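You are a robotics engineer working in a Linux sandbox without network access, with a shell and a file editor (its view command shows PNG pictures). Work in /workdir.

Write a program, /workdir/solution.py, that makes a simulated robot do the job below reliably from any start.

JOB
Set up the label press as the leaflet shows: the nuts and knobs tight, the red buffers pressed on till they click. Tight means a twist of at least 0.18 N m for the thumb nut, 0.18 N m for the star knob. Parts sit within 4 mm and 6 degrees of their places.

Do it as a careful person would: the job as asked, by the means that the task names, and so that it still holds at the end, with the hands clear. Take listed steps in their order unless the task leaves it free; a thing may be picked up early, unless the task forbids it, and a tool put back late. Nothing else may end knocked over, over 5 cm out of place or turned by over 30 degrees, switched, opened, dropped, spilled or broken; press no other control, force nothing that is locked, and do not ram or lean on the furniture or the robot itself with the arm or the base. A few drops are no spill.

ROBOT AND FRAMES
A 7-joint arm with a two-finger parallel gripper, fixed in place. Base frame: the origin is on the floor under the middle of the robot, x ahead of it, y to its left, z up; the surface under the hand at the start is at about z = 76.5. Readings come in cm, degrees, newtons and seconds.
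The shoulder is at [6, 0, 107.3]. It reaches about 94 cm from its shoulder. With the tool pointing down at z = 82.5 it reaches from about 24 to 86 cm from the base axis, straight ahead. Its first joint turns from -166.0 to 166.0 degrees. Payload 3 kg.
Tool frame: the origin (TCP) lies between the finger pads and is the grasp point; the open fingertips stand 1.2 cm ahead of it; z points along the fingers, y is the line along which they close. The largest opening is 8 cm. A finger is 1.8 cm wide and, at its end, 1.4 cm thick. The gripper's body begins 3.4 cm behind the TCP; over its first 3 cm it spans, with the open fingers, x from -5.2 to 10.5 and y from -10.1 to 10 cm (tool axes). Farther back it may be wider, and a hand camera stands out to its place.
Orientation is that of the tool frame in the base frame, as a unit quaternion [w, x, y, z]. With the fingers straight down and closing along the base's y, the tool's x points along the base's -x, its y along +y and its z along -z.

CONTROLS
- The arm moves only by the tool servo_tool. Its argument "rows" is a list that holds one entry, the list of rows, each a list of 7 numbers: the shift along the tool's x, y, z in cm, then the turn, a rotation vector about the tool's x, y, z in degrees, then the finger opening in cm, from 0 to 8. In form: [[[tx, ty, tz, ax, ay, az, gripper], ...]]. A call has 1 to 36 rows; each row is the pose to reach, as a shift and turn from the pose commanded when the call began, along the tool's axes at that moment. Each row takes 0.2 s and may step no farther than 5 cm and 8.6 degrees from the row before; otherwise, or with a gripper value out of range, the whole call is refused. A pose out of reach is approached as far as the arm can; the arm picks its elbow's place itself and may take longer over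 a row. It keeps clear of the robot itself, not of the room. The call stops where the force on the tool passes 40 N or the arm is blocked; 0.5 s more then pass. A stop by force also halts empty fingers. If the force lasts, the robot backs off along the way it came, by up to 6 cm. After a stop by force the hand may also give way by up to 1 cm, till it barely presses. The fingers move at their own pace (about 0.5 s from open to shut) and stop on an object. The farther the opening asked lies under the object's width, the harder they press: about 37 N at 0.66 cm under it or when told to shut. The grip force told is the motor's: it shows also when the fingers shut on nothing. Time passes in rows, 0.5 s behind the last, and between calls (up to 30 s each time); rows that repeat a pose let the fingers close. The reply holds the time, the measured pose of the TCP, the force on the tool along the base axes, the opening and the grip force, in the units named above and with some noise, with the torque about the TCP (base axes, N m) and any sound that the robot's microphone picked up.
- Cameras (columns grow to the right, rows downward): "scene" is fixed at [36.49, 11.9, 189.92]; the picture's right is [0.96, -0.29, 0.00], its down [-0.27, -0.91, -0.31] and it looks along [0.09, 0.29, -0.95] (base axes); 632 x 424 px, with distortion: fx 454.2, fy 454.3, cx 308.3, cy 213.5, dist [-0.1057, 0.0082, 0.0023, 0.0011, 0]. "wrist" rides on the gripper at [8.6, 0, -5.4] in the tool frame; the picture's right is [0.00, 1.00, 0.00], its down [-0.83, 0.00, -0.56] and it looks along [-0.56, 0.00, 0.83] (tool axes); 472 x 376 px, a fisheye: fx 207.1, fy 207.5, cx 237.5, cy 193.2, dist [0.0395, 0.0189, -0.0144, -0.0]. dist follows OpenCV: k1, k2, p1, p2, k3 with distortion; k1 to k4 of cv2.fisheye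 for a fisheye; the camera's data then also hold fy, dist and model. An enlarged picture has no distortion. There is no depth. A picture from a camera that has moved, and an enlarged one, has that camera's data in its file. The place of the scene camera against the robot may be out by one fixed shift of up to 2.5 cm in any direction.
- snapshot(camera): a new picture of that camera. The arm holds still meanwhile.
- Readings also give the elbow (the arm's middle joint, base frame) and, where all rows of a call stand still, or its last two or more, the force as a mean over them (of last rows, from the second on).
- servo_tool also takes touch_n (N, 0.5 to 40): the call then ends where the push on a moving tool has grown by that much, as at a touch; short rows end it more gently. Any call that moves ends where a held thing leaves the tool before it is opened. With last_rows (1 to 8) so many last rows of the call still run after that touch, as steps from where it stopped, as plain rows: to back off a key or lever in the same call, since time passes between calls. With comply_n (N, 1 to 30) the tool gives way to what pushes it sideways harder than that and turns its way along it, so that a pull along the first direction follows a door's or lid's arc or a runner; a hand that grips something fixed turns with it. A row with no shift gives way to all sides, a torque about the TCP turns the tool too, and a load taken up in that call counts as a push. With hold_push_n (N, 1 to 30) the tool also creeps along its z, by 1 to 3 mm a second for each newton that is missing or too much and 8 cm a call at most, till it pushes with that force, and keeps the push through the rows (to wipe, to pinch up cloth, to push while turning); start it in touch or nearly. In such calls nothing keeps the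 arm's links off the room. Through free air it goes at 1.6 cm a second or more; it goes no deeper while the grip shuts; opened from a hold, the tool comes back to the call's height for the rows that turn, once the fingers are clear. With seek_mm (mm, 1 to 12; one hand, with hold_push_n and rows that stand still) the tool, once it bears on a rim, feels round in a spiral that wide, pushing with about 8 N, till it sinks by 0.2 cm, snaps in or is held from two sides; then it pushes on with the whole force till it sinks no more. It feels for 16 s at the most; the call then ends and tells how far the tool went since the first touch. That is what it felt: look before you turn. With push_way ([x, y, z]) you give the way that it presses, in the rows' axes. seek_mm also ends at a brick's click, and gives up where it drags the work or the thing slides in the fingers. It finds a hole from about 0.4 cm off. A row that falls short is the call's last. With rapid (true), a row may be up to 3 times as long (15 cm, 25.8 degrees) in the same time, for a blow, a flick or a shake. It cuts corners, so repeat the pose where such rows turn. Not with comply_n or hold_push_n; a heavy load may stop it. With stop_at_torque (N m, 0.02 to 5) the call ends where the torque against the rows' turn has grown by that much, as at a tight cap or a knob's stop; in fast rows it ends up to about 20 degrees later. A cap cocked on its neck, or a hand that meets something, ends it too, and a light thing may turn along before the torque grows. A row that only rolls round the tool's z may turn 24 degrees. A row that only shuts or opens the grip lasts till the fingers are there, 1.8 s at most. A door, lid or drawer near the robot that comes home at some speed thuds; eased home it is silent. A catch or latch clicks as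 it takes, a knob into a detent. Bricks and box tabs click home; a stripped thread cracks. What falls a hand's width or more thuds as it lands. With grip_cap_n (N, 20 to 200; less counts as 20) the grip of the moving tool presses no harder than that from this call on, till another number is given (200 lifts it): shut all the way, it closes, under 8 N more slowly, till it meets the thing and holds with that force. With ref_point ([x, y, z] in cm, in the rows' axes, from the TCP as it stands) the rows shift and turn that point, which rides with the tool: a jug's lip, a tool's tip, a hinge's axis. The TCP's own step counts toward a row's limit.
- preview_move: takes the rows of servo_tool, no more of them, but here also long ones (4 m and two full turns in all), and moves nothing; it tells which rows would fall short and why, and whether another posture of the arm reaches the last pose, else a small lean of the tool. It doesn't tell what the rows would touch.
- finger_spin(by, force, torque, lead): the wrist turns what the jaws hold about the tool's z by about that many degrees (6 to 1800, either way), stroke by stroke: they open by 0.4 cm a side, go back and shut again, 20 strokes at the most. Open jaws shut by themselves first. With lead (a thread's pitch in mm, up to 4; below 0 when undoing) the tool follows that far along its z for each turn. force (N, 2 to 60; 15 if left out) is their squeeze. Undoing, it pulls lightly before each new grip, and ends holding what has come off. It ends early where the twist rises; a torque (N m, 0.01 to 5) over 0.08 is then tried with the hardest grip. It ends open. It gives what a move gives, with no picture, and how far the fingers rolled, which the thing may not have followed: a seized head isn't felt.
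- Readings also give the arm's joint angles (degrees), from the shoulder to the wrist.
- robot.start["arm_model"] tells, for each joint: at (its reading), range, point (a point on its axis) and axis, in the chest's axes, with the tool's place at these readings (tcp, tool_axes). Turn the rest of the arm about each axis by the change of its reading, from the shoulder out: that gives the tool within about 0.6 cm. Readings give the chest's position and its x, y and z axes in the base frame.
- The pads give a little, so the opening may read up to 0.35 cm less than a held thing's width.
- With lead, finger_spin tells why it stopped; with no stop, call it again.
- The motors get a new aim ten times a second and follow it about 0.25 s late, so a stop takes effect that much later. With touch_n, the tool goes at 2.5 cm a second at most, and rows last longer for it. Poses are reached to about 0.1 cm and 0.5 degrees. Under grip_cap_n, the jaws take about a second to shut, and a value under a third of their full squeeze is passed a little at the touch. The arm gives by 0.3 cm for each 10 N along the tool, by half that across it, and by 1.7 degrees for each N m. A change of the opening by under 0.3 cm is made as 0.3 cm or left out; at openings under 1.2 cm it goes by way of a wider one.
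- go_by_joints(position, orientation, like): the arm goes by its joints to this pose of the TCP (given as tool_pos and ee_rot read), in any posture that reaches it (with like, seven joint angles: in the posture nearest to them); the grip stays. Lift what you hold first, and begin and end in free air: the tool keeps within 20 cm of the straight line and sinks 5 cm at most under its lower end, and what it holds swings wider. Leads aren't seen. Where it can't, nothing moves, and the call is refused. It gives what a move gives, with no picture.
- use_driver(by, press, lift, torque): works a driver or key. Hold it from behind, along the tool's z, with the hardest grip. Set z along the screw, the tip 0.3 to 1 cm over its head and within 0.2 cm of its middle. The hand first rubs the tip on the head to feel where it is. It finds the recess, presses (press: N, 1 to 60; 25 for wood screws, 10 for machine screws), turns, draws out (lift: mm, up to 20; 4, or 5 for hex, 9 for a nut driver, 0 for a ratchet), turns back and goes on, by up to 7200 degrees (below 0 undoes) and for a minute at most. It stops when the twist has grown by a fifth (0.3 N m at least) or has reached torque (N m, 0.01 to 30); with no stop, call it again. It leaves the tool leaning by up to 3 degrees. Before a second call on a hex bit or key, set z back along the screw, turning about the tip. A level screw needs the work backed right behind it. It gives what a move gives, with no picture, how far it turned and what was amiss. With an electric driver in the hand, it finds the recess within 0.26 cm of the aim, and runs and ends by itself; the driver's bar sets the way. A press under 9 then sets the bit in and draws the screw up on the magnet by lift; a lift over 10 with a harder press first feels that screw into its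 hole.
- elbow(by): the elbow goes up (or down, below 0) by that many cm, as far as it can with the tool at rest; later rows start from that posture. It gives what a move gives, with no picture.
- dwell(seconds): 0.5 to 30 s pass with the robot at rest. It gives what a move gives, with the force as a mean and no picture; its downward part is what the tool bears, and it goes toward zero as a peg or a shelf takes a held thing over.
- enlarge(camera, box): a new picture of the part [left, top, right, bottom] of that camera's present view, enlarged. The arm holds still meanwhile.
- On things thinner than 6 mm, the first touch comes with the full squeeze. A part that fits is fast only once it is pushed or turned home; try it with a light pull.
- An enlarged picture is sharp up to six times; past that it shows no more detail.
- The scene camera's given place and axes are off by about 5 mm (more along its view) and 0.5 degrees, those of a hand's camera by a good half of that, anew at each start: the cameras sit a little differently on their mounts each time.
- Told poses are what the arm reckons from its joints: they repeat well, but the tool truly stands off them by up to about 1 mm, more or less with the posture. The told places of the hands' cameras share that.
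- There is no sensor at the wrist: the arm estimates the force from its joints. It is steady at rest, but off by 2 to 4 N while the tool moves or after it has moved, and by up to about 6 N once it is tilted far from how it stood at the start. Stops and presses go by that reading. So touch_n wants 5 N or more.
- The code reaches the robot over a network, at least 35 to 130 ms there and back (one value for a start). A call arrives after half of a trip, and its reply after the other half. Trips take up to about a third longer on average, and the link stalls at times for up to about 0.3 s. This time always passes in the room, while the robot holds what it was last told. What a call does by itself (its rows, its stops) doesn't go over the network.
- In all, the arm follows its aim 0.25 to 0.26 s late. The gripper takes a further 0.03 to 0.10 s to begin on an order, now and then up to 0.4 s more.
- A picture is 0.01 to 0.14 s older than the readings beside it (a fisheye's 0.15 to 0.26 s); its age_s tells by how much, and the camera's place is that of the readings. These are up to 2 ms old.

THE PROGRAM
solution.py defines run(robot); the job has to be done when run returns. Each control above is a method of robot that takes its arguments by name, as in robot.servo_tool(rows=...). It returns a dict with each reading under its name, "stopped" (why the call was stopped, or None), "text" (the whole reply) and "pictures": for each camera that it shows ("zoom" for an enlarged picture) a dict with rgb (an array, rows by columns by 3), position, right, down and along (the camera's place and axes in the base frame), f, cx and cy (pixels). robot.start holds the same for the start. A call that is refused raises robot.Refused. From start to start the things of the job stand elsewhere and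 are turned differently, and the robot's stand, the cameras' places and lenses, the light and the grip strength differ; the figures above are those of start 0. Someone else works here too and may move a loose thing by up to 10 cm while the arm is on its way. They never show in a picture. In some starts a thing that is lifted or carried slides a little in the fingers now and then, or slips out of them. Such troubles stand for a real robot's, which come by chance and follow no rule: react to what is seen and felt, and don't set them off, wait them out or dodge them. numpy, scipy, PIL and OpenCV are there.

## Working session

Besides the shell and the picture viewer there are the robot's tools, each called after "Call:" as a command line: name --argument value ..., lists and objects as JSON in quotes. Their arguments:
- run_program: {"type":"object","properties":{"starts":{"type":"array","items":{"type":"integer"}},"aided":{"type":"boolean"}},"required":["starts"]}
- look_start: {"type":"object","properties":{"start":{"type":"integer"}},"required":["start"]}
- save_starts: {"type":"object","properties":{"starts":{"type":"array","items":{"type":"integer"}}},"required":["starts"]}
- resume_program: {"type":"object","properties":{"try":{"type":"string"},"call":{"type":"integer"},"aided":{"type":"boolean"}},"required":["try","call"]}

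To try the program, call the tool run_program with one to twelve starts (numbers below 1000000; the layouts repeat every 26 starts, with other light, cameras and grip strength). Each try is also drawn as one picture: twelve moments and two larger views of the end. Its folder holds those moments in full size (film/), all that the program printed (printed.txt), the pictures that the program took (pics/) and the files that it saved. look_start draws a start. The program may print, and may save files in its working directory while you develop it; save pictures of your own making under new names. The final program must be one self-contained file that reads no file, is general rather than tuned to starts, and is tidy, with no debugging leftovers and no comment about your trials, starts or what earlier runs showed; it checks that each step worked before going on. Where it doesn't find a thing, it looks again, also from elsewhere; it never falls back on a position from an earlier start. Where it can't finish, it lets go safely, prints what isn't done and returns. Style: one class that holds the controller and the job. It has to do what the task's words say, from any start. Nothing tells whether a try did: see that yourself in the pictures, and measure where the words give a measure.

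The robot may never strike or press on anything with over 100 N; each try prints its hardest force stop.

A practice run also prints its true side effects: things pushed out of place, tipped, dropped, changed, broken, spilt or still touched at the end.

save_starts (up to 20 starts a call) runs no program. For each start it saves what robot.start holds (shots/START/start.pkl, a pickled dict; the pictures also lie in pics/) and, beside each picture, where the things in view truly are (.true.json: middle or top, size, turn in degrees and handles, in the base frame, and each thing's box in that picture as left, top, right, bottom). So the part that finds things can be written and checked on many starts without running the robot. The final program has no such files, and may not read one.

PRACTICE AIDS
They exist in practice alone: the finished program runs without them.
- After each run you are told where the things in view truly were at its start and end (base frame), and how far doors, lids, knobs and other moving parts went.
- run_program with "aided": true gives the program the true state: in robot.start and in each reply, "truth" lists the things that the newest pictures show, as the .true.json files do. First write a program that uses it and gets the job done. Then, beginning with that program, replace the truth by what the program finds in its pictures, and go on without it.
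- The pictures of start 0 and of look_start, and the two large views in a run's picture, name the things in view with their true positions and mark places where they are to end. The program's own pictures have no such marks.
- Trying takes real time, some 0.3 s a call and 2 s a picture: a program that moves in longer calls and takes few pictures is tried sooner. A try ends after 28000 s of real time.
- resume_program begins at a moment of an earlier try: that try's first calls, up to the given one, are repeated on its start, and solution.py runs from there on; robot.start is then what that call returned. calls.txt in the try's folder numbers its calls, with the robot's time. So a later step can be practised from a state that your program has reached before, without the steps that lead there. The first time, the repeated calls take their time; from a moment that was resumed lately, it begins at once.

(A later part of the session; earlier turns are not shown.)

```bash
cd /workdir; sed -n 250,751p src/d_job.py | head -c 29500
```

```text
        solids = [s for t in self.things if t is not without for s in moved(t.T, shape(solids=t.part.solids)).solids]
        return [s for s in solids if np.linalg.norm(np.clip(point, s.corners.min(0), s.corners.max(0)) - point) < radius]

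    def scan(self, point, distance, turn=0.0):
        """Looks at the table round a point and brings the list of things up to date."""
        if not self.look_at(point, distance, turn):
            return
        view = self.enlarge(PICTURE_SIZE / 2 - (0, 70), 125)
        height = view.T[2, 3] - self.table
        top = top_view(view, (*point[:2], self.table), 0.85 * height, 0.05 + 0.002 * height, self.table_colour)
        taken = off_table(top)
        for thing in self.things:
            if thing.fixed:
                taken |= grown(top, shadow(top, thing.part.solids[thing is self.board:], thing.T), 0.2)
        screens = moved(self.board.T, shape(solids=BOARD.solids[:1])).solids
        kept, doubtful = [], []
        for thing in self.things:
            if thing.fixed or not in_view(top, thing):
                kept.append(thing)
            else:
                checked = judge(top, thing, taken, screens, (0.2, 0.2, 0, 0, 0, 3))
                (kept if checked.quality > 0.72 else doubtful).append(checked if checked.quality > 0.72 else thing)
        for thing in kept:
            if not thing.fixed:
                taken |= grown(top, shadow(top, thing.part.solids, thing.T), 0.25)
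        self.things = kept + recognise(top, [STAND, *PARTS.values()], taken, self.levels_at, screens)
        for thing in self.things[len(kept):]:
            taken |= thing.cover
        for thing in doubtful:
            if (coloured(top, thing.part.colours) & ~taken)[shadow(top, thing.part.solids, thing.T)].mean() > 0.4:
                thing.quality = min(thing.quality, 0.5)
                self.things.append(thing)

    def survey(self, turn=0.0):
        """Looks over the whole table."""
        for x, y, distance in ((-36, 6, 40), (0, -4, 36), (30, -6, 32), (46, 4, 32), (34, 20, 34), (0, 16, 36)):
            self.scan(self.on_table(x, y), distance, turn)
            turn = 0.0

    def find_leaflet(self):
        for turn in (0, 90, 90):
            self.look_at(self.on_table(0, 20), 42, turn)
            found = find_leaflet(top_view(self.snapshot(), self.on_table(0, 25), 55, 0.3, self.table_colour), self.board.T)
            print("leaflet", (inverse(self.board.T) @ found.T)[:2, 3].round(1), "support %.2f" % found.support)  # dev
            if found.support > 0.5:
                self.things.append(Record(part=LEAFLET, T=found.T, fixed=True))
                return
        raise RuntimeError("the leaflet was not found")

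    def get_bearings(self):
        """Finds the board, the leaflet and the loose parts; the table reaches at least as far as they do."""
        self.calibrate()
        self.move(raised(self.tool, 12))
        self.find_leaflet()
        self.survey()
        corners = np.vstack([corners_of(t) for t in self.things if t.fixed or t.quality > 0.7])
        self.ground = paint(MAP_SIZE, [(corners[:, :2] - MAP_CORNER) / CELL]) > 0
        print([(t.part.name, round(t.quality, 2)) for t in self.things if not t.fixed])  # dev
        return True

    def remeasure(self, thing):
        """Measures the pose of a placed part anew, from two sides."""
        views = []
        for turn in (0, 90):
            if self.look_at(middle_of(thing), 20, turn):
                views.append(self.close_up(corners_of(thing)))
        seen = fit(views, thing.part.shape, thing.T, (0.15, 0.15, 0.02, 0.2, 0.05, 1), (0.25, 0.15, 0.1, 0.06),
                   thing.T[:3, :3], self.screens(middle_of(thing), 15, thing))
        print("  remeasured support %.2f" % seen.support, seen.change.round(2))  # dev
        if seen.support > 0.4:
            thing.T = seen.T

    def locate(self, name, goals):
        """The handiest loose part of a kind, freshly seen from near by."""
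        def trouble(thing):
            plan = self.plan(thing, goals)
            return (plan.cost if plan else 20) + 60 * max(0, 0.7 - thing.quality)

        for turn in (0, 90, 90, 90):
            if not self.loose(name):
                self.survey(90)
            if self.loose(name):
                middle = middle_of(min(self.loose(name), key=trouble))
                for distance in (18 + PARTS[name].size.max(), 36):
                    self.scan(middle, distance, turn)
                    near = [t for t in self.loose(name) if t.quality > 0.55 and np.linalg.norm(middle_of(t) - middle) < 12]
                    if near:
                        return min(near, key=lambda t: np.linalg.norm(middle_of(t) - middle))
                self.things = [t for t in self.things if t.fixed or t.part.name != name or t.quality > 0.55]
        raise RuntimeError(f"no loose {name} was found")

    def loose(self, name):
        return [t for t in self.things if t.part.name == name and not t.fixed]

    def placed(self, name):
        return next(t for t in self.things if t.part.name == name and t.fixed)

    def forget(self, thing):
        self.things = [t for t in self.things if t is not thing]

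    # ------------------------------------------------------------ planning

    def grasps(self, thing, without=(), extra=()):
        """The ways to take a thing, the best first. A skewed grasp turns the thing as the fingers shut."""
        relief, others = self.relief(0, without, extra), self.relief(0, [thing, *without], extra)
        roomy, out = np.maximum(relief, self.relief(0.6, [thing, *without], extra)), []
        for (spare, turn, penalty), hold in itertools.product(STYLES, thing.part.grips):
            if any(turn) and hold.width > 3 or any(grasp.cost < penalty + hold.cost - 6 for grasp in out):
                continue
            point, opening = apply(thing.T, hold.point), min(8.0, hold.width + spare)
            for yaw, tilt in itertools.product(closing_yaws(thing, hold), TILTS):
                square, skew = hand_pose(point, yaw, tilt), apply(upright(0, 0, 0, yaw), turn)
                T, after = about(point, skew) @ square, about(point, skew) @ thing.T
                if not in_reach(raised(T, 0.5)) or any(turn) and headroom(others, apply(after, thing.part.points)) < -0.3:
                    continue
                points = hand_points(T, opening)
                least = max(0.0, 0.08 - headroom(relief, points))
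                most = point[2] + hold.depth - 0.7 - apply(square, finger_skin(round(opening, 1)))[:, 2].min()
                for lift in np.arange(least, min(most, least + 1.0), 0.3):
                    cost = penalty + hold.cost + self.dislike(T) + 0.8 * lift + 1.5 * (headroom(roomy, points) < -lift)
                    out.append(Record(T=raised(T, lift), inside=inverse(raised(T, lift)) @ after, hold=hold,
                                      opening=opening, skew=skew, cost=cost))
        return sorted(out, key=lambda grasp: grasp.cost)

    def ease(self, thing, without=(), extra=()):
        """The cost of the best way to take a thing."""
        return min((grasp.cost for grasp in self.grasps(thing, without, extra)), default=40)

    def suits(self, part, T, width, relief):
        """Whether the hand can put a part home in this pose."""
        lean = 2.5 if part.name in SCREWED else 12 if part.name in PRESSED else 26
        return (hand_lean(T) < lean and abs(T[2, 1]) < 0.15 and in_reach(T)
                and headroom(relief, hand_points(T, min(8.0, width + 1.0))) > 0.03)

    def plan(self, thing, goals):
        """The best grasp with which a thing can be brought straight to one of the goals, or None."""
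        relief, roomy = self.relief(without=[thing]), self.relief(0.5, without=[thing])
        best = None
        for grasp in self.grasps(thing):
            if grasp.cost > (best.cost if best else 9):
                break
            for goal in goals if hand_lean(goals[0] @ inverse(grasp.inside)) < 26 else []:
                T = goal @ inverse(grasp.inside)
                cost = grasp.cost + self.dislike(T) + abs(wrist_of(T)[1] - wrist_of(grasp.T)[1]) / 400
                if thing.part.name in SCREWED:
                    cost += abs(wrist_of(T)[1] - 170) / 60
                if not (best and cost > best.cost) and self.suits(thing.part, T, grasp.hold.width, relief):
                    cost += 1.5 * (headroom(roomy, hand_points(T, min(8.0, grasp.hold.width + 1.0))) < 0)
                    if not (best and cost > best.cost):
                        best = Record(grasp=grasp, goal=goal, cost=cost)
        return best

    def free_spots(self, part, near, without=(), avoid=None):
        """A few places on the table with room for a part and for the hand, the handiest first."""
        def distances(free):
            return cv2.distanceTransform(free.astype(np.uint8), cv2.DIST_L2, 5)[map_cells(spots)] * CELL

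        spots = np.array([self.on_table(x, y) for x in range(-50, 51) for y in range(-16, 21)])
        relief, out = self.relief(without=without), []
        room = distances(self.ground & (relief <= self.table + 0.01)) - np.linalg.norm(part.size[:2]) / 2
        reach = np.linalg.norm((spots - SHOULDER)[:, :2], axis=1)
        cost = (np.clip(4 - room, 0, None) + np.clip(13 - distances(relief < self.table + 3.5), 0, None) / 3
                + np.clip(np.abs(reach - 57) - 13, 0, None) / 2 + np.linalg.norm(spots - near, axis=1) / 30)
        if avoid is not None:
            cost += np.clip(16 - np.linalg.norm(spots - avoid, axis=1), 0, None)
        for index in np.argsort(cost):
            if room[index] > 0.5 and len(out) < 6 and all(np.linalg.norm(spots[index] - s.point) > 6 for s in out):
                out.append(Record(point=spots[index], cost=cost[index]))
        return out

    def landing(self, part, inside, width, spots, relief, as_taken):
        """The best way to set a held part down on one of the spots, or None.

        It is stood upright, or at a slant from which it falls upright. Failing that, a part that is upside down
        is laid on its side, or the part is put down with the hand tilted as it was taken.
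        """
        level = heading((-inside[2, 2], inside[0, 2]))
        base = part.corners[part.corners[:, 2] < 0.01]
        tipping = heading((part.middle[2], np.ptp(base[:, :2], axis=0).min() / 2))
        tilts = [(level - np.sign(level) * slant, slant / 4) for slant in range(0, int(np.clip(tipping - 7, 1, 41)), 5)]
        if abs(level) > 120:
            tilts += [(level - np.sign(level) * (90 + slant), 15 + slant / 4) for slant in range(0, 21, 5)]
        best = None
        for (tilt, penalty), spot, yaw in itertools.product([*tilts, (as_taken, 40)], spots, range(0, 360, 30)):
            if -35 < tilt < 95 and not (best and penalty + spot.cost > best.cost):
                goal = hand_pose((0, 0, 0), yaw, tilt) @ inside
                goal[:3, 3] += spot.point - (*apply(goal, part.middle)[:2], apply(goal, part.corners)[:, 2].min())
                T = goal @ inverse(inside)
                askew = abs(wrap(yaw - heading(spot.point - SHOULDER))) * max(tilt, 0) / 2000
                cost = penalty + spot.cost + self.dislike(T) + askew + abs(wrist_of(T)[1] - 90) / 300
                if not (best and cost > best.cost) and in_reach(T):
                    if headroom(relief, hand_points(T, min(8.0, width + 1.0))) > -0.05:
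                        best = Record(goal=goal, cost=cost)
        return best

    def plan_shift(self, thing, avoid=None):
        """The best grasp with which a thing can be set down on a free spot, or None."""
        spots = self.free_spots(thing.part, middle_of(thing), [thing], avoid)
        relief, best, tried = self.relief(0.3, without=[thing]), None, set()
        for grasp in self.grasps(thing) if spots else []:
            way = (*grasp.inside[:3, 2].round(1), *apply(grasp.inside, thing.part.middle).round(1)[[0, 2]])
            if way not in tried and not (best and grasp.cost + spots[0].cost > best.cost):
                tried.add(way)
                landing = self.landing(thing.part, grasp.inside, grasp.hold.width, spots, relief, hand_tilt(grasp.T))
                if landing and not (best and grasp.cost + landing.cost > best.cost):
                    best = Record(grasp=grasp, spots=spots, cost=grasp.cost + landing.cost)
        return best

    def plan_drag(self, thing):
        """A way to slide a thing into the open with the shut fingertips on its top, or None."""
        relief, own = self.relief(without=[thing]), relief_of([thing], self.table)
        roomy, points = self.relief(0.4, without=[thing]), apply(thing.T, thing.part.points)
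        hands = []
        for hold, yaw, tilt in itertools.product(thing.part.grips, range(0, 360, 15), (0, 15, -15, 30, 42)):
            point = apply(thing.T, hold.point)
            T = hand_pose((*point[:2], own[map_cells(point)]), yaw, tilt)
            T = pose(T[:3, 3] - apply(T, (-0.9 * np.sign(tilt), 0, 1.2))) @ T
            if in_reach(T) and headroom(np.maximum(roomy, own), hand_points(T, 0.0)) > -0.2:
                hands.append((self.dislike(T) + np.linalg.norm((point - middle_of(thing))[:2]), T))
        best = None
        for length, way in itertools.product((3, 6, 10), range(0, 360, 30)):
            shifts = np.arange(1, length + 1)[:, None] * upright(0, 0, 0, way)[:3, 0]
            if self.ground[map_cells(middle_of(thing) + shifts[-1])] and all(
                    headroom(relief, points + shift) > -0.2 for shift in shifts):
                cost = self.ease(Record(part=thing.part, T=pose(shifts[-1]) @ thing.T), [thing]) + length / 3
                for effort, T in sorted(hands, key=lambda hand: hand[0]):
                    if cost + effort > (best.cost if best else 35):
                        break
                    if all(in_reach(pose(s) @ T) and headroom(roomy, hand_points(T, 0.0) + s) > 0.1 for s in shifts):
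                        best = Record(T=T, shift=shifts[-1], cost=cost + effort)
        return best

    def boxed_in(self, part, goal):
        """The loose things that would be hard to take with a part at its goal."""
        loose, placed = [t for t in self.things if not t.fixed and t.part.grips], [Record(part=part, T=goal)]
        near = [t for t in loose if t.quality > 0.7 and np.linalg.norm(middle_of(t) - goal[:3, 3]) < 24]
        return [t for t in near if self.ease(t, [o for o in loose if o is not t], placed)
                > max(8, self.ease(t, [o for o in loose if o is not t]) + 2)]

    # ------------------------------------------------------------ handling

    def holding(self):
        return self.held is not None and self.reply["width"] > self.held.hold.width - 0.7

    def held_pose(self):
        return self.tool @ self.held.inside

    def pick(self, thing, grasp):
        """Takes a thing up, after a last look from just above it."""
        part, inside = thing.part, inverse(grasp.T) @ thing.T
        self.opening = grasp.opening
        self.travel(raised(grasp.T, corners_of(thing)[:, 2].max() + 3.0 - grasp.T[2, 3]))
        seen = fit([self.close_up(corners_of(thing))], part.shape, thing.T, (0.2, 0.2, 0, 0, 0, 3),
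                   (0.3, 0.2, 0.1, 0.06), screens=self.screens(middle_of(thing), 10, thing))
        print("  pick", part.name, "support %.2f" % seen.support, seen.change.round(2)[[0, 1, 5]], "tilt %.0f" % hand_lean(grasp.T), "roll %.0f" % wrist_of(grasp.T)[1], "w", grasp.hold.width, "cost %.1f" % grasp.cost)  # dev
        if seen.support < 0.45:
            raise RuntimeError(f"the {part.name} is not where it was")
        thing.T = seen.T
        goal = thing.T @ inverse(inside)
        above = raised(goal, self.tool[2, 3] - goal[2, 3] - 0.6)
        self.shunned.append(goal)
        if not self.follow([above] + between(above, goal, 0.5) + [goal] * 2, touch_n=10):
            raise RuntimeError(f"the fingers met something on their way to the {part.name}")
        self.set_fingers(0.0)
        inside = inverse(self.tool) @ about(apply(thing.T, grasp.hold.point), grasp.skew) @ thing.T
        inside[1, 3] -= apply(inside, grasp.hold.point)[1]
        self.held = Record(part=part, hold=grasp.hold, inside=inside, tilt=hand_tilt(goal))
        print("   width", self.reply["width"], "grip", self.reply["grip_force"], "F", self.reply["force"], "at", apply(inside, grasp.hold.point).round(2))  # dev
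        self.forget(thing)
        if not self.holding():
            raise RuntimeError(f"the fingers missed the {part.name}")
        self.shunned.pop()
        self.move(raised(self.tool, 2.0), 0.7)

    def check_hold(self):
        """Measures how the held part sits in the fingers, where it may have slid or turned."""
        part, before, axes = self.held.part, self.held_pose(), self.tool[:3, :3]
        view = self.close_up(np.vstack([apply(raised(before, z), part.corners) for z in (-0.8, 0.2)]))
        pivot = pose(apply(before, self.held.hold.point)) @ turned_only(self.tool)
        reaches = (0.3, 0.2, 0.12, 0.08, 0.05)
        firm = fit([view], part.shape, before, (0.15, 0.1, 0.03, 1, 1, 2), reaches, axes)
        slips = [(0, 0, 0)] if firm.support > 0.8 else itertools.product((0, 0.5, -0.5), (0, 0.5, 1), (0, 10, -10))
        slid = max((fit([view], part.shape, pivot @ pose((x, 0, z), (0, turn, 0)) @ inverse(pivot) @ before,
                        (0.4, 0.1, 0.4, 2, 6, 2), (0.4, *reaches), axes) for x, z, turn in slips), key=lambda f: f.support)
        seen = slid if slid.support > firm.support + 0.07 else firm
        print("   in hand %.2f" % firm.support, firm.change.round(2), "| free %.2f" % slid.support, ((slid.T - before)[:3, 3] @ axes).round(2), (turn_of(slid.T @ inverse(before)) @ axes).round(1), "SLID" * (seen is slid))  # dev
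        if seen.support < 0.45:
            raise RuntimeError(f"the {part.name} can't be made out in the fingers")
        self.held.inside = inverse(self.tool) @ seen.T

    def hover(self, goal):
        """Brings the held part over its goal and measures the hold; tells how high it has to start."""
        entry = -headroom(self.relief(0.6), apply(goal, self.held.part.points))
        self.travel(raised(goal, entry + 1.3) @ inverse(self.held.inside))
        self.check_hold()
        return entry

    def downward(self):
        return [float(v) for v in -self.tool[2, :3]]

    def gap_to(self, goal):
        return float(self.held_pose()[2, 3] - goal[2, 3])

    def lower(self, goal, force=7):
        """Lowers the held part on to its goal till it touches; tells how far above the goal it stopped."""
        seat = goal @ inverse(self.held.inside)
        start = raised(seat, self.tool[2, 3] - seat[2, 3] - 0.1)
        self.follow(between(self.tool, start) + between(start, raised(seat, -0.7), 0.2), touch_n=force)
        print("   lowered: gap %.2f" % self.gap_to(goal), "off", (inverse(goal) @ self.held_pose())[:2, 3].round(2), turn_of(inverse(goal) @ self.held_pose()).round(1), "F", self.reply["force"], self.reply.get("sound", ""))  # dev
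        return self.gap_to(goal)

    def feel_in(self, goal, force=10):
        """Feels round for the hole, pressing straight down; tells how far above the goal the part then is."""
        self.follow([self.tool] * 3, hold_push_n=force, seek_mm=3, push_way=self.downward())
        print("   seek: gap %.2f" % self.gap_to(goal), "off", (inverse(goal) @ self.held_pose())[:2, 3].round(2), "F", self.reply["force"], [l for l in self.reply["text"].split("\n") if "click" in l or "sound" in l or "heard" in l])  # dev
        return self.gap_to(goal)

    def start_thread(self, goal):
        """Turns the held nut or knob on its stud under a light push; tells whether it then resists a light pull."""
        if self.gap_to(goal) > 0.9:
            return False
        axis, turn = self.held_pose(), min(270, wrist_of(self.tool)[1] + 95)
        self.follow([axis @ upright(0, 0, 0, -angle) @ inverse(self.held.inside) for angle in np.arange(8, turn, 8)],
                    hold_push_n=6)
        before = self.tool
        print("   rolled: gap %.2f" % self.gap_to(goal), "off", (inverse(goal) @ self.held_pose())[:2, 3].round(2), "F", self.reply["force"])  # dev
        self.follow(between(before, raised(before, 0.45), 0.15))
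        rise = self.tool[2, 3] - before[2, 3]
        print("   pulled: rise %.2f" % rise, "F", self.reply["force"])  # dev
        self.follow([raised(self.tool, -0.27)] * 2)
        return rise < 0.17

    def tighten(self, goal):
        """Spins the nut or knob down till the twist has risen to TWIST."""
        for _ in range(5):
            reply = self.read(self.robot.finger_spin(by=1080, torque=TWIST, lead=1.2 * PITCH_MM))
            print("   spin: gap %.2f" % self.gap_to(goal), "off", (inverse(goal) @ self.held_pose())[:2, 3].round(2), reply["text"].split("chest axes")[1].split("\n")[1:], reply["time"])  # dev
            if "torque asked" in (reply["stopped"] or ""):
                return True
        return False

    def press_home(self, goal):
        """Presses the held buffer on to its pin; tells whether it clicked."""
        for force in (20, 30):
            self.feel_in(goal, force)
            if "click" in self.reply["text"]:
                return True
        return self.gap_to(goal) < 0.1

    def seat(self, goal):
        """Brings the held part on to its studs or into its seat."""
        name = self.held.part.name
        for _ in range(3):
            entry = self.hover(goal)
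            if not self.suits(self.held.part, raised(goal, 0.15) @ inverse(self.held.inside), self.held.hold.width, self.relief()):
                raise RuntimeError(f"the {name} has turned in the fingers")
            for height in (0.8, 0.5, 0.25):
                self.move(raised(goal, entry + height) @ inverse(self.held.inside), 0.3)
            print("   over: entry %.2f" % entry, "off", (inverse(goal) @ self.held_pose())[:2, 3].round(2))  # dev
            gap = self.lower(goal)
            if name in SCREWED:
                seated = self.start_thread(goal)
            elif name in PRESSED:
                seated = self.press_home(goal)
            else:
                seated = gap < 0.3 or self.feel_in(goal) < 0.3 or self.lower(goal, 12) < 0.4
            if seated:
                return
        raise RuntimeError(f"the {name} did not go on")

    def let_go(self, T):
        """Opens the fingers a little and lifts them clear of the part, which is taken to be at T."""
        thing = Record(part=self.held.part, T=T, fixed=False, quality=0.6)
        self.set_fingers(min(8.0, self.held.hold.width + 1.0))
        self.held = None
        self.things.append(thing)
        self.move(raised(self.tool, max(corners_of(thing)[:, 2].max() + 3.5 - self.tool[2, 3], 2)), 1.0)
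        return thing

    def set_down(self, spots):
        """Sets the held part down on one of the spots."""
        held, goal = self.held, None
        for measured in (False, True):
            spots = spots if goal is None else sorted(spots, key=lambda s: np.linalg.norm(s.point - goal[:3, 3]))[:1]
            landing = self.landing(held.part, held.inside, held.hold.width, spots, self.relief(0.3), held.tilt)
            if landing is None and goal is None:
                raise RuntimeError(f"there is no room for the {held.part.name}")
            goal = landing.goal if landing else goal
            self.travel(raised(goal, 1.5) @ inverse(held.inside))
            if not measured:
                with contextlib.suppress(RuntimeError):
                    self.check_hold()
        self.lower(goal)
        self.let_go(self.held_pose())

    def drag(self, thing, plan):
        """Slides a thing over the table under the shut fingertips."""
        self.set_fingers(0.0)
        self.travel(raised(plan.T, 1.0))
        if self.follow(between(self.tool, raised(plan.T, -0.8), 0.2), touch_n=6):
            raise RuntimeError(f"the {thing.part.name} is not where it was")
        self.follow(between(self.tool, pose(plan.shift) @ self.tool, 0.4), hold_push_n=7, push_way=self.downward())
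        print("   dragged", plan.shift.round(1), self.reply["force"])  # dev
        thing.T, thing.quality = pose(plan.shift) @ thing.T, 0.6
        self.shunned.append(plan.T)
        self.move(raised(self.tool, 4), 1.0)
        self.set_fingers(8.0)

    def confirm(self, thing, goal):
        """Whether a thing is seen to sit at its goal; if so, it counts as fixed."""
        self.set_fingers(8.0)
        seen = fit([self.close_up(apply(goal, thing.part.corners))], thing.part.shape, thing.T,
                   (0.15, 0.15, 0.05, 1, 1, 3), (0.3, 0.2, 0.1, 0.06), screens=self.screens(goal[:3, 3], 12, thing))
        error = inverse(goal) @ seen.T
        print("   placed support %.2f" % seen.support, error[:3, 3].round(2), turn_of(error).round(1))  # dev
        thing.T, thing.fixed = upright(*seen.T[:2, 3], goal[2, 3], heading(seen.T[:3, 0])), True
        return True

    def recover(self):
        """Gets the hand free after a setback: a part that is still held is set down, a lost one is looked for."""
        if self.holding():
            self.set_down(self.free_spots(self.held.part, self.tool[:3, 3]))
            return
        below = np.array([*self.tool[:2, 3], self.table])
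        if self.opening < 0.1:
            self.set_fingers(min(8.0, self.reply["width"] + 2.0))
        self.held = None
        self.move(raised(self.tool, max(self.table + 12 - self.tool[2, 3], 1)), 1.5)
        if self.ground is not None:
            self.scan(below, 32)

    # ------------------------------------------------------------ the job

    def make_way(self, thing):
        """Moves a part that can't be fitted from where it lies, or else one that is in its way."""
        name, middle = thing.part.name, middle_of(thing)
        plan = self.plan_shift(thing)
        if plan is None:
            others = sorted((t for t in self.things if t is not thing and not t.fixed and t.part.grips),
                            key=lambda t: np.linalg.norm(corners_of(t) - middle, axis=1).min())
            blocking = next((others[:n] for n in range(1, 5) if self.ease(thing, others[:n]) < 15), [])
            thing, plan = next(((t, p) for t in blocking[::-1] if (p := self.plan_shift(t, middle))), (thing, None))
        if plan:
            print("  shifting", thing.part.name)  # dev
            self.pick(thing, plan.grasp)
            self.set_down(plan.spots)
        elif name not in TIPPY and (plan := self.plan_drag(thing)):
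            self.drag(thing, plan)
        else:
            raise RuntimeError(f"the {name} can't be taken where it lies")

    def install(self, name, host, place):
        """One attempt at a step of the leaflet; False if it only prepared the way."""
        if host != "board":
            self.remeasure(self.placed(host))
        goals = like_poses(PARTS[name], self.placed(host).T @ upright(*place))
        for other in self.boxed_in(PARTS[name], goals[0]):
            if other.part.name != name or len(self.loose(name)) > 1:
                other.quality = 0.7
                self.make_way(other)
                return False
        thing = self.locate(name, goals)
        plan = self.plan(thing, goals)
        if plan is None:
            self.make_way(thing)
            return False
        self.pick(thing, plan.grasp)
        self.seat(plan.goal)
        if name in SCREWED and not self.tighten(plan.goal):
            raise RuntimeError(f"the {name} did not come tight")
        seat = upright(*self.held_pose()[:2, 3], plan.goal[2, 3], heading(self.held_pose()[:3, 0]))
        return self.confirm(self.let_go(seat), plan.goal)

    def persist(self, action, *arguments):
        """Tries an action till it reports success, freeing the hand after each setback."""
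        setback = False
        for _ in range(ATTEMPTS):
            try:
                if setback:
                    self.recover()
                setback = False
                if action(*arguments):
                    return True
            except (RuntimeError, self.robot.Refused) as trouble:
                print("Setback:", trouble)
                setback = True
        return False

    def work(self):
        if self.ground is not None or self.persist(self.get_bearings):
            while self.done < len(STEPS) and self.persist(self.install, *STEPS[self.done]):
                self.done += 1
        with contextlib.suppress(RuntimeError, self.robot.Refused):
            if self.held:
                self.recover()
            self.move(raised(self.tool, max(self.table + 25 - self.tool[2, 3], 1)))
        left = [name for name, _, _ in STEPS[self.done:]]
        print("Not done: " + ", ".join(left) if left else "The label press is set up.")


def run(robot):
    LabelPress(robot).work()
```

```bash
cd /workdir; cat runs/013_start1/printed.txt | cut -c1-260 | head -150
```

```text
board [34.75 41.67 76.43] support 0.81
leaflet [ 1.2 23.4] support 1.00
[('screen', 0.93), ('arm', 0.93), ('clamp', 0.89), ('peg', 0.97), ('knob', 0.84), ('knob', 0.86), ('buffer', 0.79), ('block', 0.94), ('platen', 0.93), ('strap', 0.84), ('strap', 0.8), ('peg', 0.95), ('buffer', 0.84), ('stand', 0.84), ('nut', 0.7), ('block', 0.
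STEP 0 block t 54.1 call 33 cpu 13
  pick block support 0.97 [-0.08  0.08  0.02] tilt 0 roll 84 w 2.2 cost 2.3
   width 2.14 grip 28.8 F [-1.7, -2.7, 2.3] at [0.01 0.   1.62]
   in hand 0.98 [-0.1  -0.06 -0.   -0.11 -0.34 -0.2 ] | free 0.98 [-0.1  -0.06 -0.01] [-0.1 -0.4 -0.2] 
   over: entry 4.60 off [ 0.04 -0.02]
   lowered: gap 0.00 off [-0.01  0.11] [ 0.1  0.2 -0.2] F [1.1, 0.5, 2.7] 
   placed support 1.00 [0.01 0.14 0.  ] [ 0.4 -0.2 -0.4]
STEP 1 block t 90.9 call 50 cpu 17
  pick block support 0.94 [-0.07  0.03  0.16] tilt 10 roll 109 w 2.2 cost 4.2
   width 2.16 grip 29.1 F [0.0, 0.9, 2.6] at [-0.32  0.    1.71]
   in hand 0.83 [-0.02  0.03 -0.01 -0.09  0.02  0.  ] | free 0.81 [-0.01  0.03 -0.02] [-0.1  0.1 -0. ] 
   over: entry 4.60 off [0.02 0.08]
   lowered: gap 3.68 off [0.03 0.02] [ 0.1 -0.1 -0.1] F [-0.9, -2.2, 1.6] 
   stopped: stopped in row 3: it sank and bears again, or is held from two sides; the commanded pose is now the measured one 127.1
   seek: gap 0.00 off [-0.    0.03] F [1.1, -0.6, 3.4] []
   placed support 0.95 [-0.    0.06 -0.03] [ 0.1  0.1 -0.1]
STEP 2 arm t 131.7 call 69 cpu 19
  pick arm support 0.87 [-0.05  0.04  0.06] tilt 0 roll 47 w 2.3 cost 0.7
   width 2.39 grip 29.0 F [-0.6, -0.6, 1.2] at [0.01 0.   0.94]
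   in hand 0.96 [-0.04  0.02 -0.02  0.03  0.48 -0.03] | free 0.95 [-0.03 -0.   -0.09] [0.6 0.2 0.1] 
   over: entry 1.76 off [-0.03 -0.  ]
   lowered: gap -0.02 off [-0.04  0.01] [-0.2  0.   0.3] F [1.0, -0.7, -0.2] 
   placed support 0.91 [-0.01  0.04  0.02] [ 0.3 -0.1  0.3]
STEP 3 strap t 163.9 call 86 cpu 21
  pick strap support 0.99 [ 0.02 -0.08 -0.11] tilt 0 roll -81 w 6.2 cost 0.7
   width 6.15 grip 29.2 F [1.1, -0.2, 0.3] at [-0.01  0.    0.86]
   in hand 0.98 [-0.04  0.01 -0.04  0.03 -0.4   0.28] | free 0.99 [ 0.07  0.01 -0.12] [-0.2 -0.  -0.1] 
   over: entry 1.60 off [ 0.02 -0.04]
   lowered: gap 0.04 off [-0.03 -0.02] [-0.1 -0.1 -0.2] F [-1.6, 0.3, 2.3] 
   placed support 0.97 [ 0.03 -0.02  0.05] [ 0.   0.  -0.1]
STEP 4 strap t 199.8 call 103 cpu 25
  pick strap support 1.00 [0.02 0.08 0.06] tilt 0 roll 50 w 6.2 cost 0.7
   width 6.15 grip 28.7 F [0.0, 0.1, 2.6] at [-0.01 -0.    0.82]
   in hand 0.97 [ 0.    0.03 -0.04  0.05 -0.15  0.05] | free 0.97 [ 0.07  0.04 -0.08] [-0.1  0.1 -0.1] 
   over: entry 1.60 off [-0.03 -0.01]
   lowered: gap 0.03 off [ 0.06 -0.01] [-0.1  0.1  0.3] F [0.4, -0.5, 2.5] 
   placed support 0.99 [ 0.04 -0.02  0.06] [0.  0.  0.3]
STEP 5 nut t 231.0 call 120 cpu 27
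  pick nut support 0.84 [-0.11  0.   -0.  ] tilt 0 roll 165 w 2.55 cost 0.1
   width 2.5 grip 28.7 F [0.7, 0.1, 0.6] at [-0.03 -0.    0.16]
   in hand 0.95 [-0.    0.09  0.01  0.18  0.57 -0.  ] | free 0.95 [-0.18  0.09  0.12] [ 0. -0. -0.] 
   over: entry 0.60 off [ 0.02 -0.  ]
   lowered: gap 0.60 off [-0.03 -0.05] [-0.4 -0.1  0.2] F [1.6, -1.4, 1.6] 
   rolled: gap 0.54 off [-0.05 -0.06] F [2.8, -4.2, 3.3]
   pulled: rise 0.00 F [5.3, -1.5, -5.2]
   spin: gap 0.35 off [-0.04 -0.07] ['fingers rolled: 1080.0', 'strokes: 7'] 335.2
   spin: gap 0.21 off [-0.02 -0.06] ['fingers rolled: 800.0', 'strokes: 7', 'stopped: the twist at the wrist rose to the torque asked for'] 401.7
   placed support 0.89 [ 0.08  0.03 -0.03] [  -0.9    0.3 -168.4]
STEP 6 nut t 406.2 call 142 cpu 31
  pick nut support 0.86 [-0.1  -0.06  0.  ] tilt 0 roll 170 w 2.55 cost 0.1
   width 2.35 grip 29.2 F [0.8, -1.0, 2.1] at [ 0.  -0.   0.1]
   in hand 0.96 [-0.09 -0.01  0.    0.52 -0.05 -0.  ] | free 0.95 [-0.19 -0.03  0.06] [ 1.1 -0.7  0. ] 
   over: entry 0.60 off [ 0.   -0.02]
   lowered: gap 0.44 off [-0.02  0.02] [ 0.  -0.2  0.1] F [1.4, -0.7, 2.4] 
   rolled: gap 0.40 off [-0.09  0.04] F [-2.1, 1.2, 4.9]
   pulled: rise 0.00 F [-1.5, 3.8, -4.2]
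   spin: gap 0.04 off [-0.02 -0.03] ['fingers rolled: 1080.0', 'strokes: 7'] 509.5
   spin: gap 0.01 off [-0.06  0.01] ['fingers rolled: 548.0', 'strokes: 6', 'stopped: the twist at the wrist rose to the torque asked for'] 564.7
   PROBE servo [(183.4, -0.08), (181.8, -0.05), (180.2, -0.02), (178.8, -0.04), (177.4, 0.01), (175.5, -0.14), (174.2, -0.07), (172.9, -0.23)]
   PROBE 0.3 ['fingers rolled: 90.0', 'strokes: 2'] []
   PROBE 0.45 ['fingers rolled: 90.0', 'strokes: 2'] []
   PROBE 0.6 ['fingers rolled: 90.0', 'strokes: 2'] []
   PROBE 0.9 ['fingers rolled: 90.0', 'strokes: 2'] []
   PROBE 1.5 ['fingers rolled: 90.0', 'strokes: 2'] []
   placed support 0.90 [ 0.01 -0.05 -0.03] [ 0.7 -0.2 97.4]
STEP 7 platen t 662.0 call 178 cpu 34
  pick platen support 0.99 [-0.09  0.05  0.  ] tilt 0 roll 114 w 5.6 cost 0.9
   width 5.54 grip 29.4 F [2.4, -0.7, 0.7] at [-0.01 -0.    1.12]
   in hand 0.98 [-0.01 -0.03 -0.    0.02 -0.08 -0.05] | free 0.98 [-0.01 -0.03  0.  ] [ 0.  -0.1 -0.1] 
   over: entry 0.98 off [0.01 0.07]
   lowered: gap 0.03 off [0.05 0.  ] [ 0.2 -0.1 -0. ] F [0.0, -1.9, 3.3] 
   placed support 1.00 [0.03 0.01 0.01] [ 0.1 -0.2 -0.1]
STEP 8 buffer t 694.7 call 195 cpu 36
  pick buffer support 1.00 [0.11 0.07 0.  ] tilt 0 roll 27 w 1.6 cost 0.1
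   width 1.41 grip 29.1 F [0.8, -0.4, 3.2] at [0.03 0.   0.15]
   in hand 0.85 [0.05 0.03 0.01 0.15 0.07 0.  ] | free 0.84 [0.04 0.02 0.02] [0.4 0.1 0. ] 
   over: entry 0.78 off [0.04 0.05]
   lowered: gap 0.14 off [0.07 0.02] [-0.   0.1 -0.4] F [1.0, 0.6, 2.1] 
   stopped: stopped in row 3: it sank and bears again, or is held from two sides; the commanded pose is now the measured one 735.3
   seek: gap 0.02 off [0.08 0.03] F [2.0, 0.7, -0.7] ['heard: snap']
   stopped: stopped in row 3: it sank and bears again, or is held from two sides; the commanded pose is now the measured one 741.4
   seek: gap 0.01 off [0.08 0.03] F [1.7, 1.0, 2.0] []
   placed support 1.00 [0.07 0.05 0.04] [ 0.  -0.1 -0.7]
STEP 9 buffer t 745.9 call 214 cpu 45
  pick buffer support 0.97 [-0.05  0.04  0.  ] tilt 0 roll 74 w 1.6 cost 0.1
   width 1.32 grip 28.9 F [-1.0, -2.5, 2.0] at [-0.01  0.    0.15]
   in hand 0.95 [-0.04 -0.01 -0.01  0.13 -0.03 -0.  ] | free 0.95 [-0.03 -0.02 -0.01] [ 0.3 -0.1 -0. ] 
   over: entry 0.78 off [-0.02  0.05]
   lowered: gap 0.79 off [0.03 0.05] [0.1 0.  0.1] F [0.2, -1.3, 4.3] 
   stopped: stopped in row 3: it sank and bears again, or is held from two sides; the commanded pose is now the measured one 775.4
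   seek: gap 0.01 off [-0.05  0.09] F [1.0, -0.2, -0.6] ['heard: snap']
   seek: gap -0.00 off [-0.05  0.07] F [-1.2, 1.6, 17.2] []
   placed support 1.00 [-0.02  0.07  0.03] [ 0.   0.  -0.9]
STEP 10 peg t 797.5 call 233 cpu 48
  pick peg support 0.95 [-0.04  0.09  0.  ] tilt 0 roll 80 w 1.5 cost 0.0
   width 1.43 grip 29.0 F [0.2, -0.3, 1.3] at [-0.07 -0.    0.02]
   in hand 0.93 [-0.04 -0.04 -0.01  0.03 -0.41 -0.  ] | free 0.95 [ 0.04 -0.03 -0.11] [ 0.1 -1.8  0. ] 
   over: entry 1.35 off [ 0.01 -0.02]
   lowered: gap 1.19 off [-0.02  0.13] [ 0.4 -0.3  0.3] F [-0.1, -1.0, 2.2] 
   stopped: stopped in row 3: it sank and bears again, or is held from two sides; the commanded pose is now the measured one 834.4
   seek: gap -0.07 off [-0.07  0.21] F [-0.6, -1.8, 2.2] []
   placed support 0.94 [-0.08  0.08 -0.01] [0.4 0.3 0.3]
STEP 11 peg t 839.8 call 251 cpu 57
  pick peg support 0.94 [0.07 0.07 0.  ] tilt 0 roll 10 w 1.5 cost 0.0
   width 1.43 grip 29.6 F [-0.2, -0.6, 2.1] at [-0.06  0.    0.01]
   in hand 0.95 [-0.06  0.03 -0.01 -0.63 -0.22 -0.02] | free 0.97 [ 0.01  0.04 -0.1 ] [-0.6 -1.6 -0. ] 
   over: entry 1.35 off [-0.03  0.01]
   lowered: gap -0.06 off [0.12 0.06] [ 0.3 -0.2  0.5] F [1.3, -1.2, 2.5] 
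   placed support 0.90 [0.01 0.02 0.01] [ 0.  -0.3  0.5]
STEP 12 screen t 874.4 call 268 cpu 61
  remeasured support 0.89 [ 0.04  0.04 -0.01  0.    0.   -0.27]
  pick screen support 1.00 [-0.06 -0.02 -0.47] tilt 0 roll 73 w 2.2 cost 0.5
   width 2.18 grip 29.0 F [-0.1, -0.8, 0.4] at [0.   0.   0.63]
   in hand 0.90 [-0.02 -0.02 -0.02  0.16 -0.21 -0.02] | free 0.90 [-0.01 -0.01 -0.04] [ 0.1 -0.1 -0.1] 
   over: entry 3.15 off [-0.08 -0.04]
   lowered: gap 0.03 off [0.05 0.03] [-0.1 -0.1 -0. ] F [0.5, -1.4, 1.9] 
   placed support 0.92 [0.03 0.05 0.03] [-0.2 -0.2  0.1]
STEP 13 clamp t 923.1 call 290 cpu 67
  remeasured support 0.82 [ 0.02  0.01 -0.01  0.    0.   -0.14]
  pick clamp support 0.97 [-0.05  0.08  0.01] tilt 0 roll 43 w 2.0 cost 0.7
   width 1.91 grip 28.5 F [1.6, -1.3, 2.8] at [ 0.   -0.    0.83]
   in hand 0.99 [-0.02  0.01  0.02 -0.02  0.13 -0.13] | free 1.00 [-0.05  0.    0.05] [-0.1 -0.1 -0.1] 
   over: entry 1.55 off [ 0.04 -0.05]
   lowered: gap 0.02 off [-0.    0.01] [-0.1  0.4 -0. ] F [-0.1, -1.3, 1.4] 
   placed support 1.00 [-0.04  0.    0.01] [ 0.1 -0.1  0.1]
STEP 14 knob t 959.9 call 311 cpu 69
  remeasured support 0.83 [-0.03 -0.02 -0.01 -0.02 -0.01  0.13]
  pick knob support 0.88 [-0.14  0.02  0.37] tilt 0 roll 169 w 2.8 cost 0.0
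   width 2.86 grip 28.8 F [1.6, -0.5, 1.2] at [0.02 0.   0.09]
   in hand 0.88 [-0.05  0.01 -0.03  0.21 -0.12 -0.63] | free 0.93 [ 0.05  0.   -0.1 ] [ 0.4  0.3 -0.7] 
   over: entry 0.55 off [ 0.03 -0.04]
   lowered: gap 0.60 off [-0.    0.15] [-0.   0.3 -0. ] F [-0.5, 0.3, 1.9] 
   rolled: gap 0.50 off [-0.08 -0.08] F [1.0, -1.5, 6.6]
   pulled: rise 0.03 F [5.1, 0.8, -1.8]
   spin: gap 0.32 off [-0.19  0.01] ['fingers rolled: 950.0', 'strokes: 6'] 1075.6
   spin: gap 0.10 off [-0.04  0.01] ['fingers rolled: 900.0', 'strokes: 6'] 1136.1
   spin: gap 0.12 off [ 0.09 -0.04] ['fingers rolled: 45.0', 'strokes: 2', 'stopped: the twist at the wrist rose to the torque asked for'] 1158.5
   placed support 0.93 [ 0.12 -0.03  0.05] [ 3.000e-01  1.000e-01 -1.341e+02]
STEP 15 knob t 1163.0 call 340 cpu 72
  remeasured support 0.79 [ 0.01  0.04 -0.01 -0.04 -0.    0.27]
  pick knob support 0.86 [-0.09  0.08 -0.24] tilt 0 roll 104 w 2.8 cost 0.0
   width 2.83 grip 29.1 F [0.0, -1.8, 2.2] at [-0.02 -0.    0.09]
   in hand 0.90 [-0.09  0.01 -0.03  0.13 -0.89  1.04] | free 0.90 [-0.02  0.   -0.08] [ 0.3 -0.8  1.1] 
   over: entry 0.55 off [0.03 0.01]
   lowered: gap 0.61 off [-0.04  0.11] [-0.   0.2 -0.1] F [0.4, -1.6, 2.1] 
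   rolled: gap 0.55 off [-0.04 -0.11] F [2.5, -1.4, 3.2]
   pulled: rise 0.11 F [1.6, -0.1, -4.7]
```

```bash
cd /workdir; cat dev/hooks.py dev/build.py dev/x2.py dev/util.py dev/testplan.py
```

```text
# ======== development hooks
import pickle, base64, traceback, time as _time, sys as _s
_fit = fit
_LOG = dict(n=0, last=None)
def _draw(view, items, screens=()):
    im = np.ascontiguousarray(view.rgb[:, :, ::-1])
    for item, T in items:
        e = find_edges(view, item, T, 0.01, [*view.hand, *screens])
        if len(e.index):
            for p in project(view, apply(T, e.points)):
                cv2.circle(im, (int(p[0] * 16), int(p[1] * 16)), 12, (255, 0, 255), -1, cv2.LINE_AA, 4)
    return im
def _slim(v):
    return {k: x for k, x in vars(v).items() if k != "light"}
def fit(views, item, T, *a, **k):
    out = _fit(views, item, T, *a, **k)
    who = _s._getframe(1).f_code.co_name
    if who not in ("judge", "study_board", "<genexpr>", "<listcomp>") and views:
        name = next((n for n, p in PARTS.items() if p.shape is item), "x")
        tag = "f%03d_%s_%s" % (_LOG["n"], who, name)
        cv2.imwrite(tag + ".jpg", _draw(views[-1], [(item, out.T)], k.get("screens", a[3] if len(a) > 3 else ())))
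        pickle.dump(dict(views=[_slim(v) for v in views], name=name, T=T, a=a, k=k, out=out, tool=_LOG["job"].tool), open(tag + ".pkl", "wb"))
    return out
class _Counter:
    def __init__(s, robot): s._r = robot
    def __getattr__(s, n):
        x = getattr(s._r, n)
        if n in ("start", "Refused"): return x
        def call(**k):
            _LOG["n"] += 1
            r = x(**k)
            open("log.txt", "a").write("%d %s %s -> %s\n" % (_LOG["n"], n, {a: (len(b[0]) if a == "rows" else b) for a, b in k.items()}, " | ".join(l for l in r.get("text", "").split("\n") if not l.startswith(("chest", "elbow")))[:900]))
            if r.get("truth"): _LOG["truth"] = r["truth"]
            return r
        return call
def _pack(job):
    d = {k: v for k, v in vars(job).items() if k not in ("robot", "reply", "things", "board", "held", "tool")}
    def one(t): return {**{k: v for k, v in vars(t).items() if k not in ("cover",)}, "part": t.part.name}
    d["things"] = [one(t) for t in job.things]
    d["held"] = one(job.held) if job.held else None
    d["ground"] = None if job.ground is None else cv2.convexHull(cv2.findNonZero(job.ground.astype(np.uint8)))[:, 0]
    d["n"] = _LOG["n"]
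    return d
def _unpack(job, d):
    kinds = {**PARTS, "board": BOARD, "stand": STAND, "leaflet": LEAFLET}
    d = dict(d); _LOG["n"] = d.pop("n")
    def one(t): return Record(**{**t, "part": kinds[t["part"]]})
    vars(job).update(d)
    job.things = [one(t) for t in d["things"]]
    job.held = one(d["held"]) if d["held"] else None
    job.ground = None if d["ground"] is None else paint(MAP_SIZE, [d["ground"].astype(float)]) > 0
    job.board = job.things[0]
class DevPress(LabelPress):
    def save(self, tag):
        pickle.dump(_pack(self), open("state_%03d_%s.pkl" % (_LOG["n"], tag), "wb"))
    def install(self, name, *a):
        print("STEP", self.done, name, "t", self.reply["time"], "call", _LOG["n"], "cpu %.0f" % _time.process_time())
        self.save("step%d" % self.done)
        return super().install(name, *a)
    def recover(self):
        self.save("recover")
        return super().recover()
    def enlarge(self, *a):
        _LOG["view"] = super().enlarge(*a)
        return _LOG["view"]
    def scan(self, point, *a, **k):
        before = _pack(self); t = _time.process_time(); _LOG["view"] = None
        out = super().scan(point, *a, **k)
        v = _LOG["view"]
        if v is None: print("   no view for scan"); return out
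        cv2.imwrite("f%03d_scan.jpg" % _LOG["n"], _draw(v, [(t.part.shape, t.T) for t in self.things if not t.fixed]))
        pickle.dump(dict(view=_slim(v), before=before, point=point, cpu=_time.process_time() - t), open("f%03d_scan.pkl" % _LOG["n"], "wb"))
        return out
def run(robot):
    real = robot
    if STATE:
        d = pickle.loads(base64.b64decode(STATE))
        start = dict(robot.start); start["pictures"] = {"wrist": d.pop("wrist")}
        robot = _Counter(robot); robot.start = start
        if "ee_rot" not in start: start.update(real.dwell(seconds=0.5), pictures=start["pictures"])
        job = DevPress(robot); _LOG["job"] = job; _unpack(job, d); job.read(start)
    else:
        job = DevPress(_Counter(robot)); _LOG["job"] = job
    try:
        experiment(job) if "experiment" in globals() else job.work()
    finally:
        job.save("end")
"""build.py [final] | [state.pkl] [experiment.py]"""
import sys,pickle,base64,re,numpy as np
src=''.join(open(f'/workdir/src/{n}.py').read() for n in ('a_geo','b_models','c_vision','d_job'))
a=sys.argv[1:]
hooks=open('/workdir/dev/hooks.py').read()
if a and a[0]=='final':
    out=''.join(l for l in src.splitlines(True) if not l.rstrip().endswith('# dev'))
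else:
    state=None
    if a and a[0].endswith('.pkl'):
        d=pickle.load(open(a.pop(0),'rb')); w=dict(pickle.load(open('/workdir/shots/0/start.pkl','rb'))['pictures']['wrist']); w['rgb']=np.zeros((4,4,3),np.uint8); d['wrist']=w
        state=base64.b64encode(pickle.dumps(d)).decode(); print('resume at call',d['n'])
    out=src+hooks+f'\nSTATE = {state!r}\n'+(open(a[0]).read() if a else '')
open('/workdir/solution.py','w').write(out)
open('/workdir/dev/lib.py','w').write(src+'\nimport pickle\n_LOG={}\n'+hooks[hooks.index('def _pack'):hooks.index('class DevPress')])
compile(out,'solution','exec')
_tighten = DevPress.tighten
def _probe(job, goal):
    ok = _tighten(job, goal)
    if ok and job.done in (6, 15) and job.board.T[0, 3] < 36:
        job.set_fingers(0.0); out = []
        for k in range(8):
            job.follow([job.tool @ pose(turn=(0, 0, 1.5))] * 3)
            out.append((round(hand_yaw(job.tool), 1), job.reply["torque"][2]))
        print("   PROBE servo", out)
        for t in (0.3, 0.45, 0.6, 0.9, 1.5):
            r = job.read(job.robot.finger_spin(by=90, torque=t, lead=1.0))
            print("   PROBE", t, r["text"].split("chest axes")[1].split("\n")[1:], [l for l in r["text"].split("\n") if "crack" in l or "sound" in l])
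    return ok
DevPress.tighten = _probe
import sys,pickle,json,glob,time
sys.path.insert(0,'/workdir/dev')
from mont import mont
import cv2, numpy as np
def drawfit(view,items,scale=1,colour=(255,0,255),screens=()):
    import solution as S
    im=np.ascontiguousarray(view.rgb[:,:,::-1])
    if scale!=1: im=cv2.resize(im,None,fx=scale,fy=scale,interpolation=cv2.INTER_CUBIC)
    for item,T in items:
        e=S.find_edges(view,item,T,0.01,[*view.hand,*screens])
        if len(e.index):
            for p in S.project(view,S.apply(T,e.points)):
                cv2.circle(im,(int(round(((p[0]+.5)*scale-.5)*16)),int(round(((p[1]+.5)*scale-.5)*16))),10,colour,-1,cv2.LINE_AA,4)
    return im
def truth(s):
    import solution as S
    th={}
    for c in ('scene','wrist'):
        for t in json.load(open(f'/workdir/shots/{s%26}/pics/000_{c}.true.json'))['things']: th[(t['name'],tuple(t['centre']))]=t
    out=[]
    for (n,c),t in th.items():
        k=n.split()[-1]
        out.append((k,S.upright(c[0],c[1],74.38,t['yaw']),t))
    return out
def hullmask(view,solids,T):
    import solution as S
    m=np.zeros(view.rgb.shape[:2],np.uint8)
    for s in solids:
        w=S.apply(T,s.corners)
        if S.apply(S.inverse(view.T),w)[:,2].min()<1: continue
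        cv2.fillConvexPoly(m,cv2.convexHull((S.project(view,w)*16).astype(np.int32)),1,shift=4)
    return m
def loadview(v):
    import lib as S
    v=S.Record(**v); v.light=cv2.GaussianBlur(v.rgb.astype(np.float32)**S.GAMMA,(0,0),0.7); return v
"""Plans the whole job offline on true layouts."""
import sys; sys.path.insert(0,'/workdir/dev')
from util import *
import lib as S
from lib import *
np.set_printoptions(precision=1,suppress=True,linewidth=150)
def setup(s):
    class R: start=pickle.load(open(f'/workdir/shots/{s}/start.pkl','rb'))
    job=S.LabelPress(R); job.table=74.5
    th={}
    for c in ('scene','wrist'):
        for t in json.load(open(f'/workdir/shots/{s}/pics/000_{c}.true.json'))['things']: th[(t['name'],tuple(t['centre']))]=t
    v=job.view_of(R.start['pictures']['wrist']); tc=np.median(log_colours(v.rgb[PALM].reshape(-1,3)),0)+TABLE_ON_WHITE
    m,B=find_board(top_view(v,(*job.tool[:2,3],76.5),70,0.5,tc)); B=fit([v],BOARD_RIM,B,(1,1,0,0,0,3),(1.5,1,.6,.3)).T
    B=upright(*B[:3,3],wrap(heading(B[:3,0])+45,180)-45); job.note='m%.1f %s %.0f'%(m,B[:2,3],heading(B[:3,0]))
    L=B@upright(0,26,-2)
    if glob.glob(f'/workdir/runs/010_start{s}/log.pkl'):
        B,m,log=pickle.load(open(f'/workdir/runs/010_start{s}/log.pkl','rb')); v=loadview(vars([v for n,v in log if n=='calwide'][0]))
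        f=find_leaflet(top_view(v,apply(B,(0,25,-2)),55,0.3,tc),B); dz=76.5-B[2,3]; B=raised(B,dz); L=raised(f.T,dz); job.note+=' L%.2f%s'%(f.support,(inverse(B)@L)[:2,3])
    job.board=Record(part=BOARD,T=B,fixed=True)
    job.things=[job.board,Record(part=LEAFLET,T=L,fixed=True),Record(part=STAND,T=B@upright(31.4,15.1,-2),fixed=False,quality=1)]
    for t in th.values():
        k=t['name'].split()[-1]
        if k not in PARTS: continue
        p=PARTS[k]; T=upright(*t['centre'][:2],74.5,t['yaw'])@(p.rests[0].T if t['tilt']<45 else p.rests[-1].T)
        job.things.append(Record(part=p,T=T,fixed=False,quality=1))
    corners=np.vstack([corners_of(t) for t in job.things]); job.ground=paint(MAP_SIZE,[(corners[:,:2]-MAP_CORNER)/CELL])>0
    return job
if __name__=='__main__':
  for s in map(int,sys.argv[1:]):
    job=setup(s); out=[]; t0=time.time()
    def pick(thing,grasp):
        job.forget(thing); job.held=Record(part=thing.part,hold=grasp.hold,inside=grasp.inside,tilt=hand_tilt(grasp.T)); out.append('[%s r%.0f t%.0f sk%s c%.0f'%(thing.part.name,np.linalg.norm((middle_of(thing)-SHOULDER)[:2]),hand_tilt(grasp.T),grasp.skew.round()if grasp.skew.any() else'',grasp.cost))
    def set_down(spots):
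        h=job.held; l=job.landing(h.part,h.inside,h.hold.width,spots,job.relief(0.3),h.tilt); job.held=None
        T=upright(*apply(l.goal,h.part.middle)[:2],74.5,heading(l.goal[:3,0]))@h.part.rests[0].T if l.goal[2,2]>0.7 else l.goal
        job.things.append(Record(part=h.part,T=T,fixed=False,quality=1)); out.append('-> %s t%.0f slant%.0f]'%(apply(inverse(job.board.T),T[:3,3])[:2].round(),hand_lean(l.goal@inverse(h.inside)),np.degrees(np.arccos(min(1,l.goal[2,2])))))
    def drag(thing,plan): thing.T=pose(plan.shift)@thing.T; out.append('{drag %s %s t%.0f}'%(thing.part.name,plan.shift[:2],hand_tilt(plan.T)))
    job.pick,job.set_down,job.drag=pick,set_down,drag
    import io,contextlib
    for name,host,place in STEPS:
        goals=like_poses(PARTS[name],job.placed(host).T@upright(*place))
        for k in range(6):
            if not job.loose(name): break
            bx=[o for o in job.boxed_in(PARTS[name],goals[0]) if o.part.name!=name or len(job.loose(name))>1]
            if bx: out.append('early@'+name); job.make_way(bx[0]); continue
            plans=[(job.plan(t,goals),t) for t in job.loose(name)]
            plan,thing=min(plans,key=lambda p:p[0].cost if p[0] else 20)
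            if plan:
                if plan.cost>3.5 or name=='screen': out.append('%s:%.1f(t%.0f,h%.0f)'%(name,plan.cost,hand_lean(plan.grasp.T),plan.grasp.hold.cost))
                job.forget(thing); break
            try:
                with contextlib.redirect_stdout(io.StringIO()): job.make_way(thing)
            except RuntimeError as e: out.append('!!!%s r%.1f'%(e,np.linalg.norm((middle_of(thing)-SHOULDER)[:2]))); job.forget(thing); break
        job.things.append(Record(part=PARTS[name],T=goals[0],fixed=True))
    print(s,job.note,'%.0fs'%(time.time()-t0),' '.join(out),flush=True)
```

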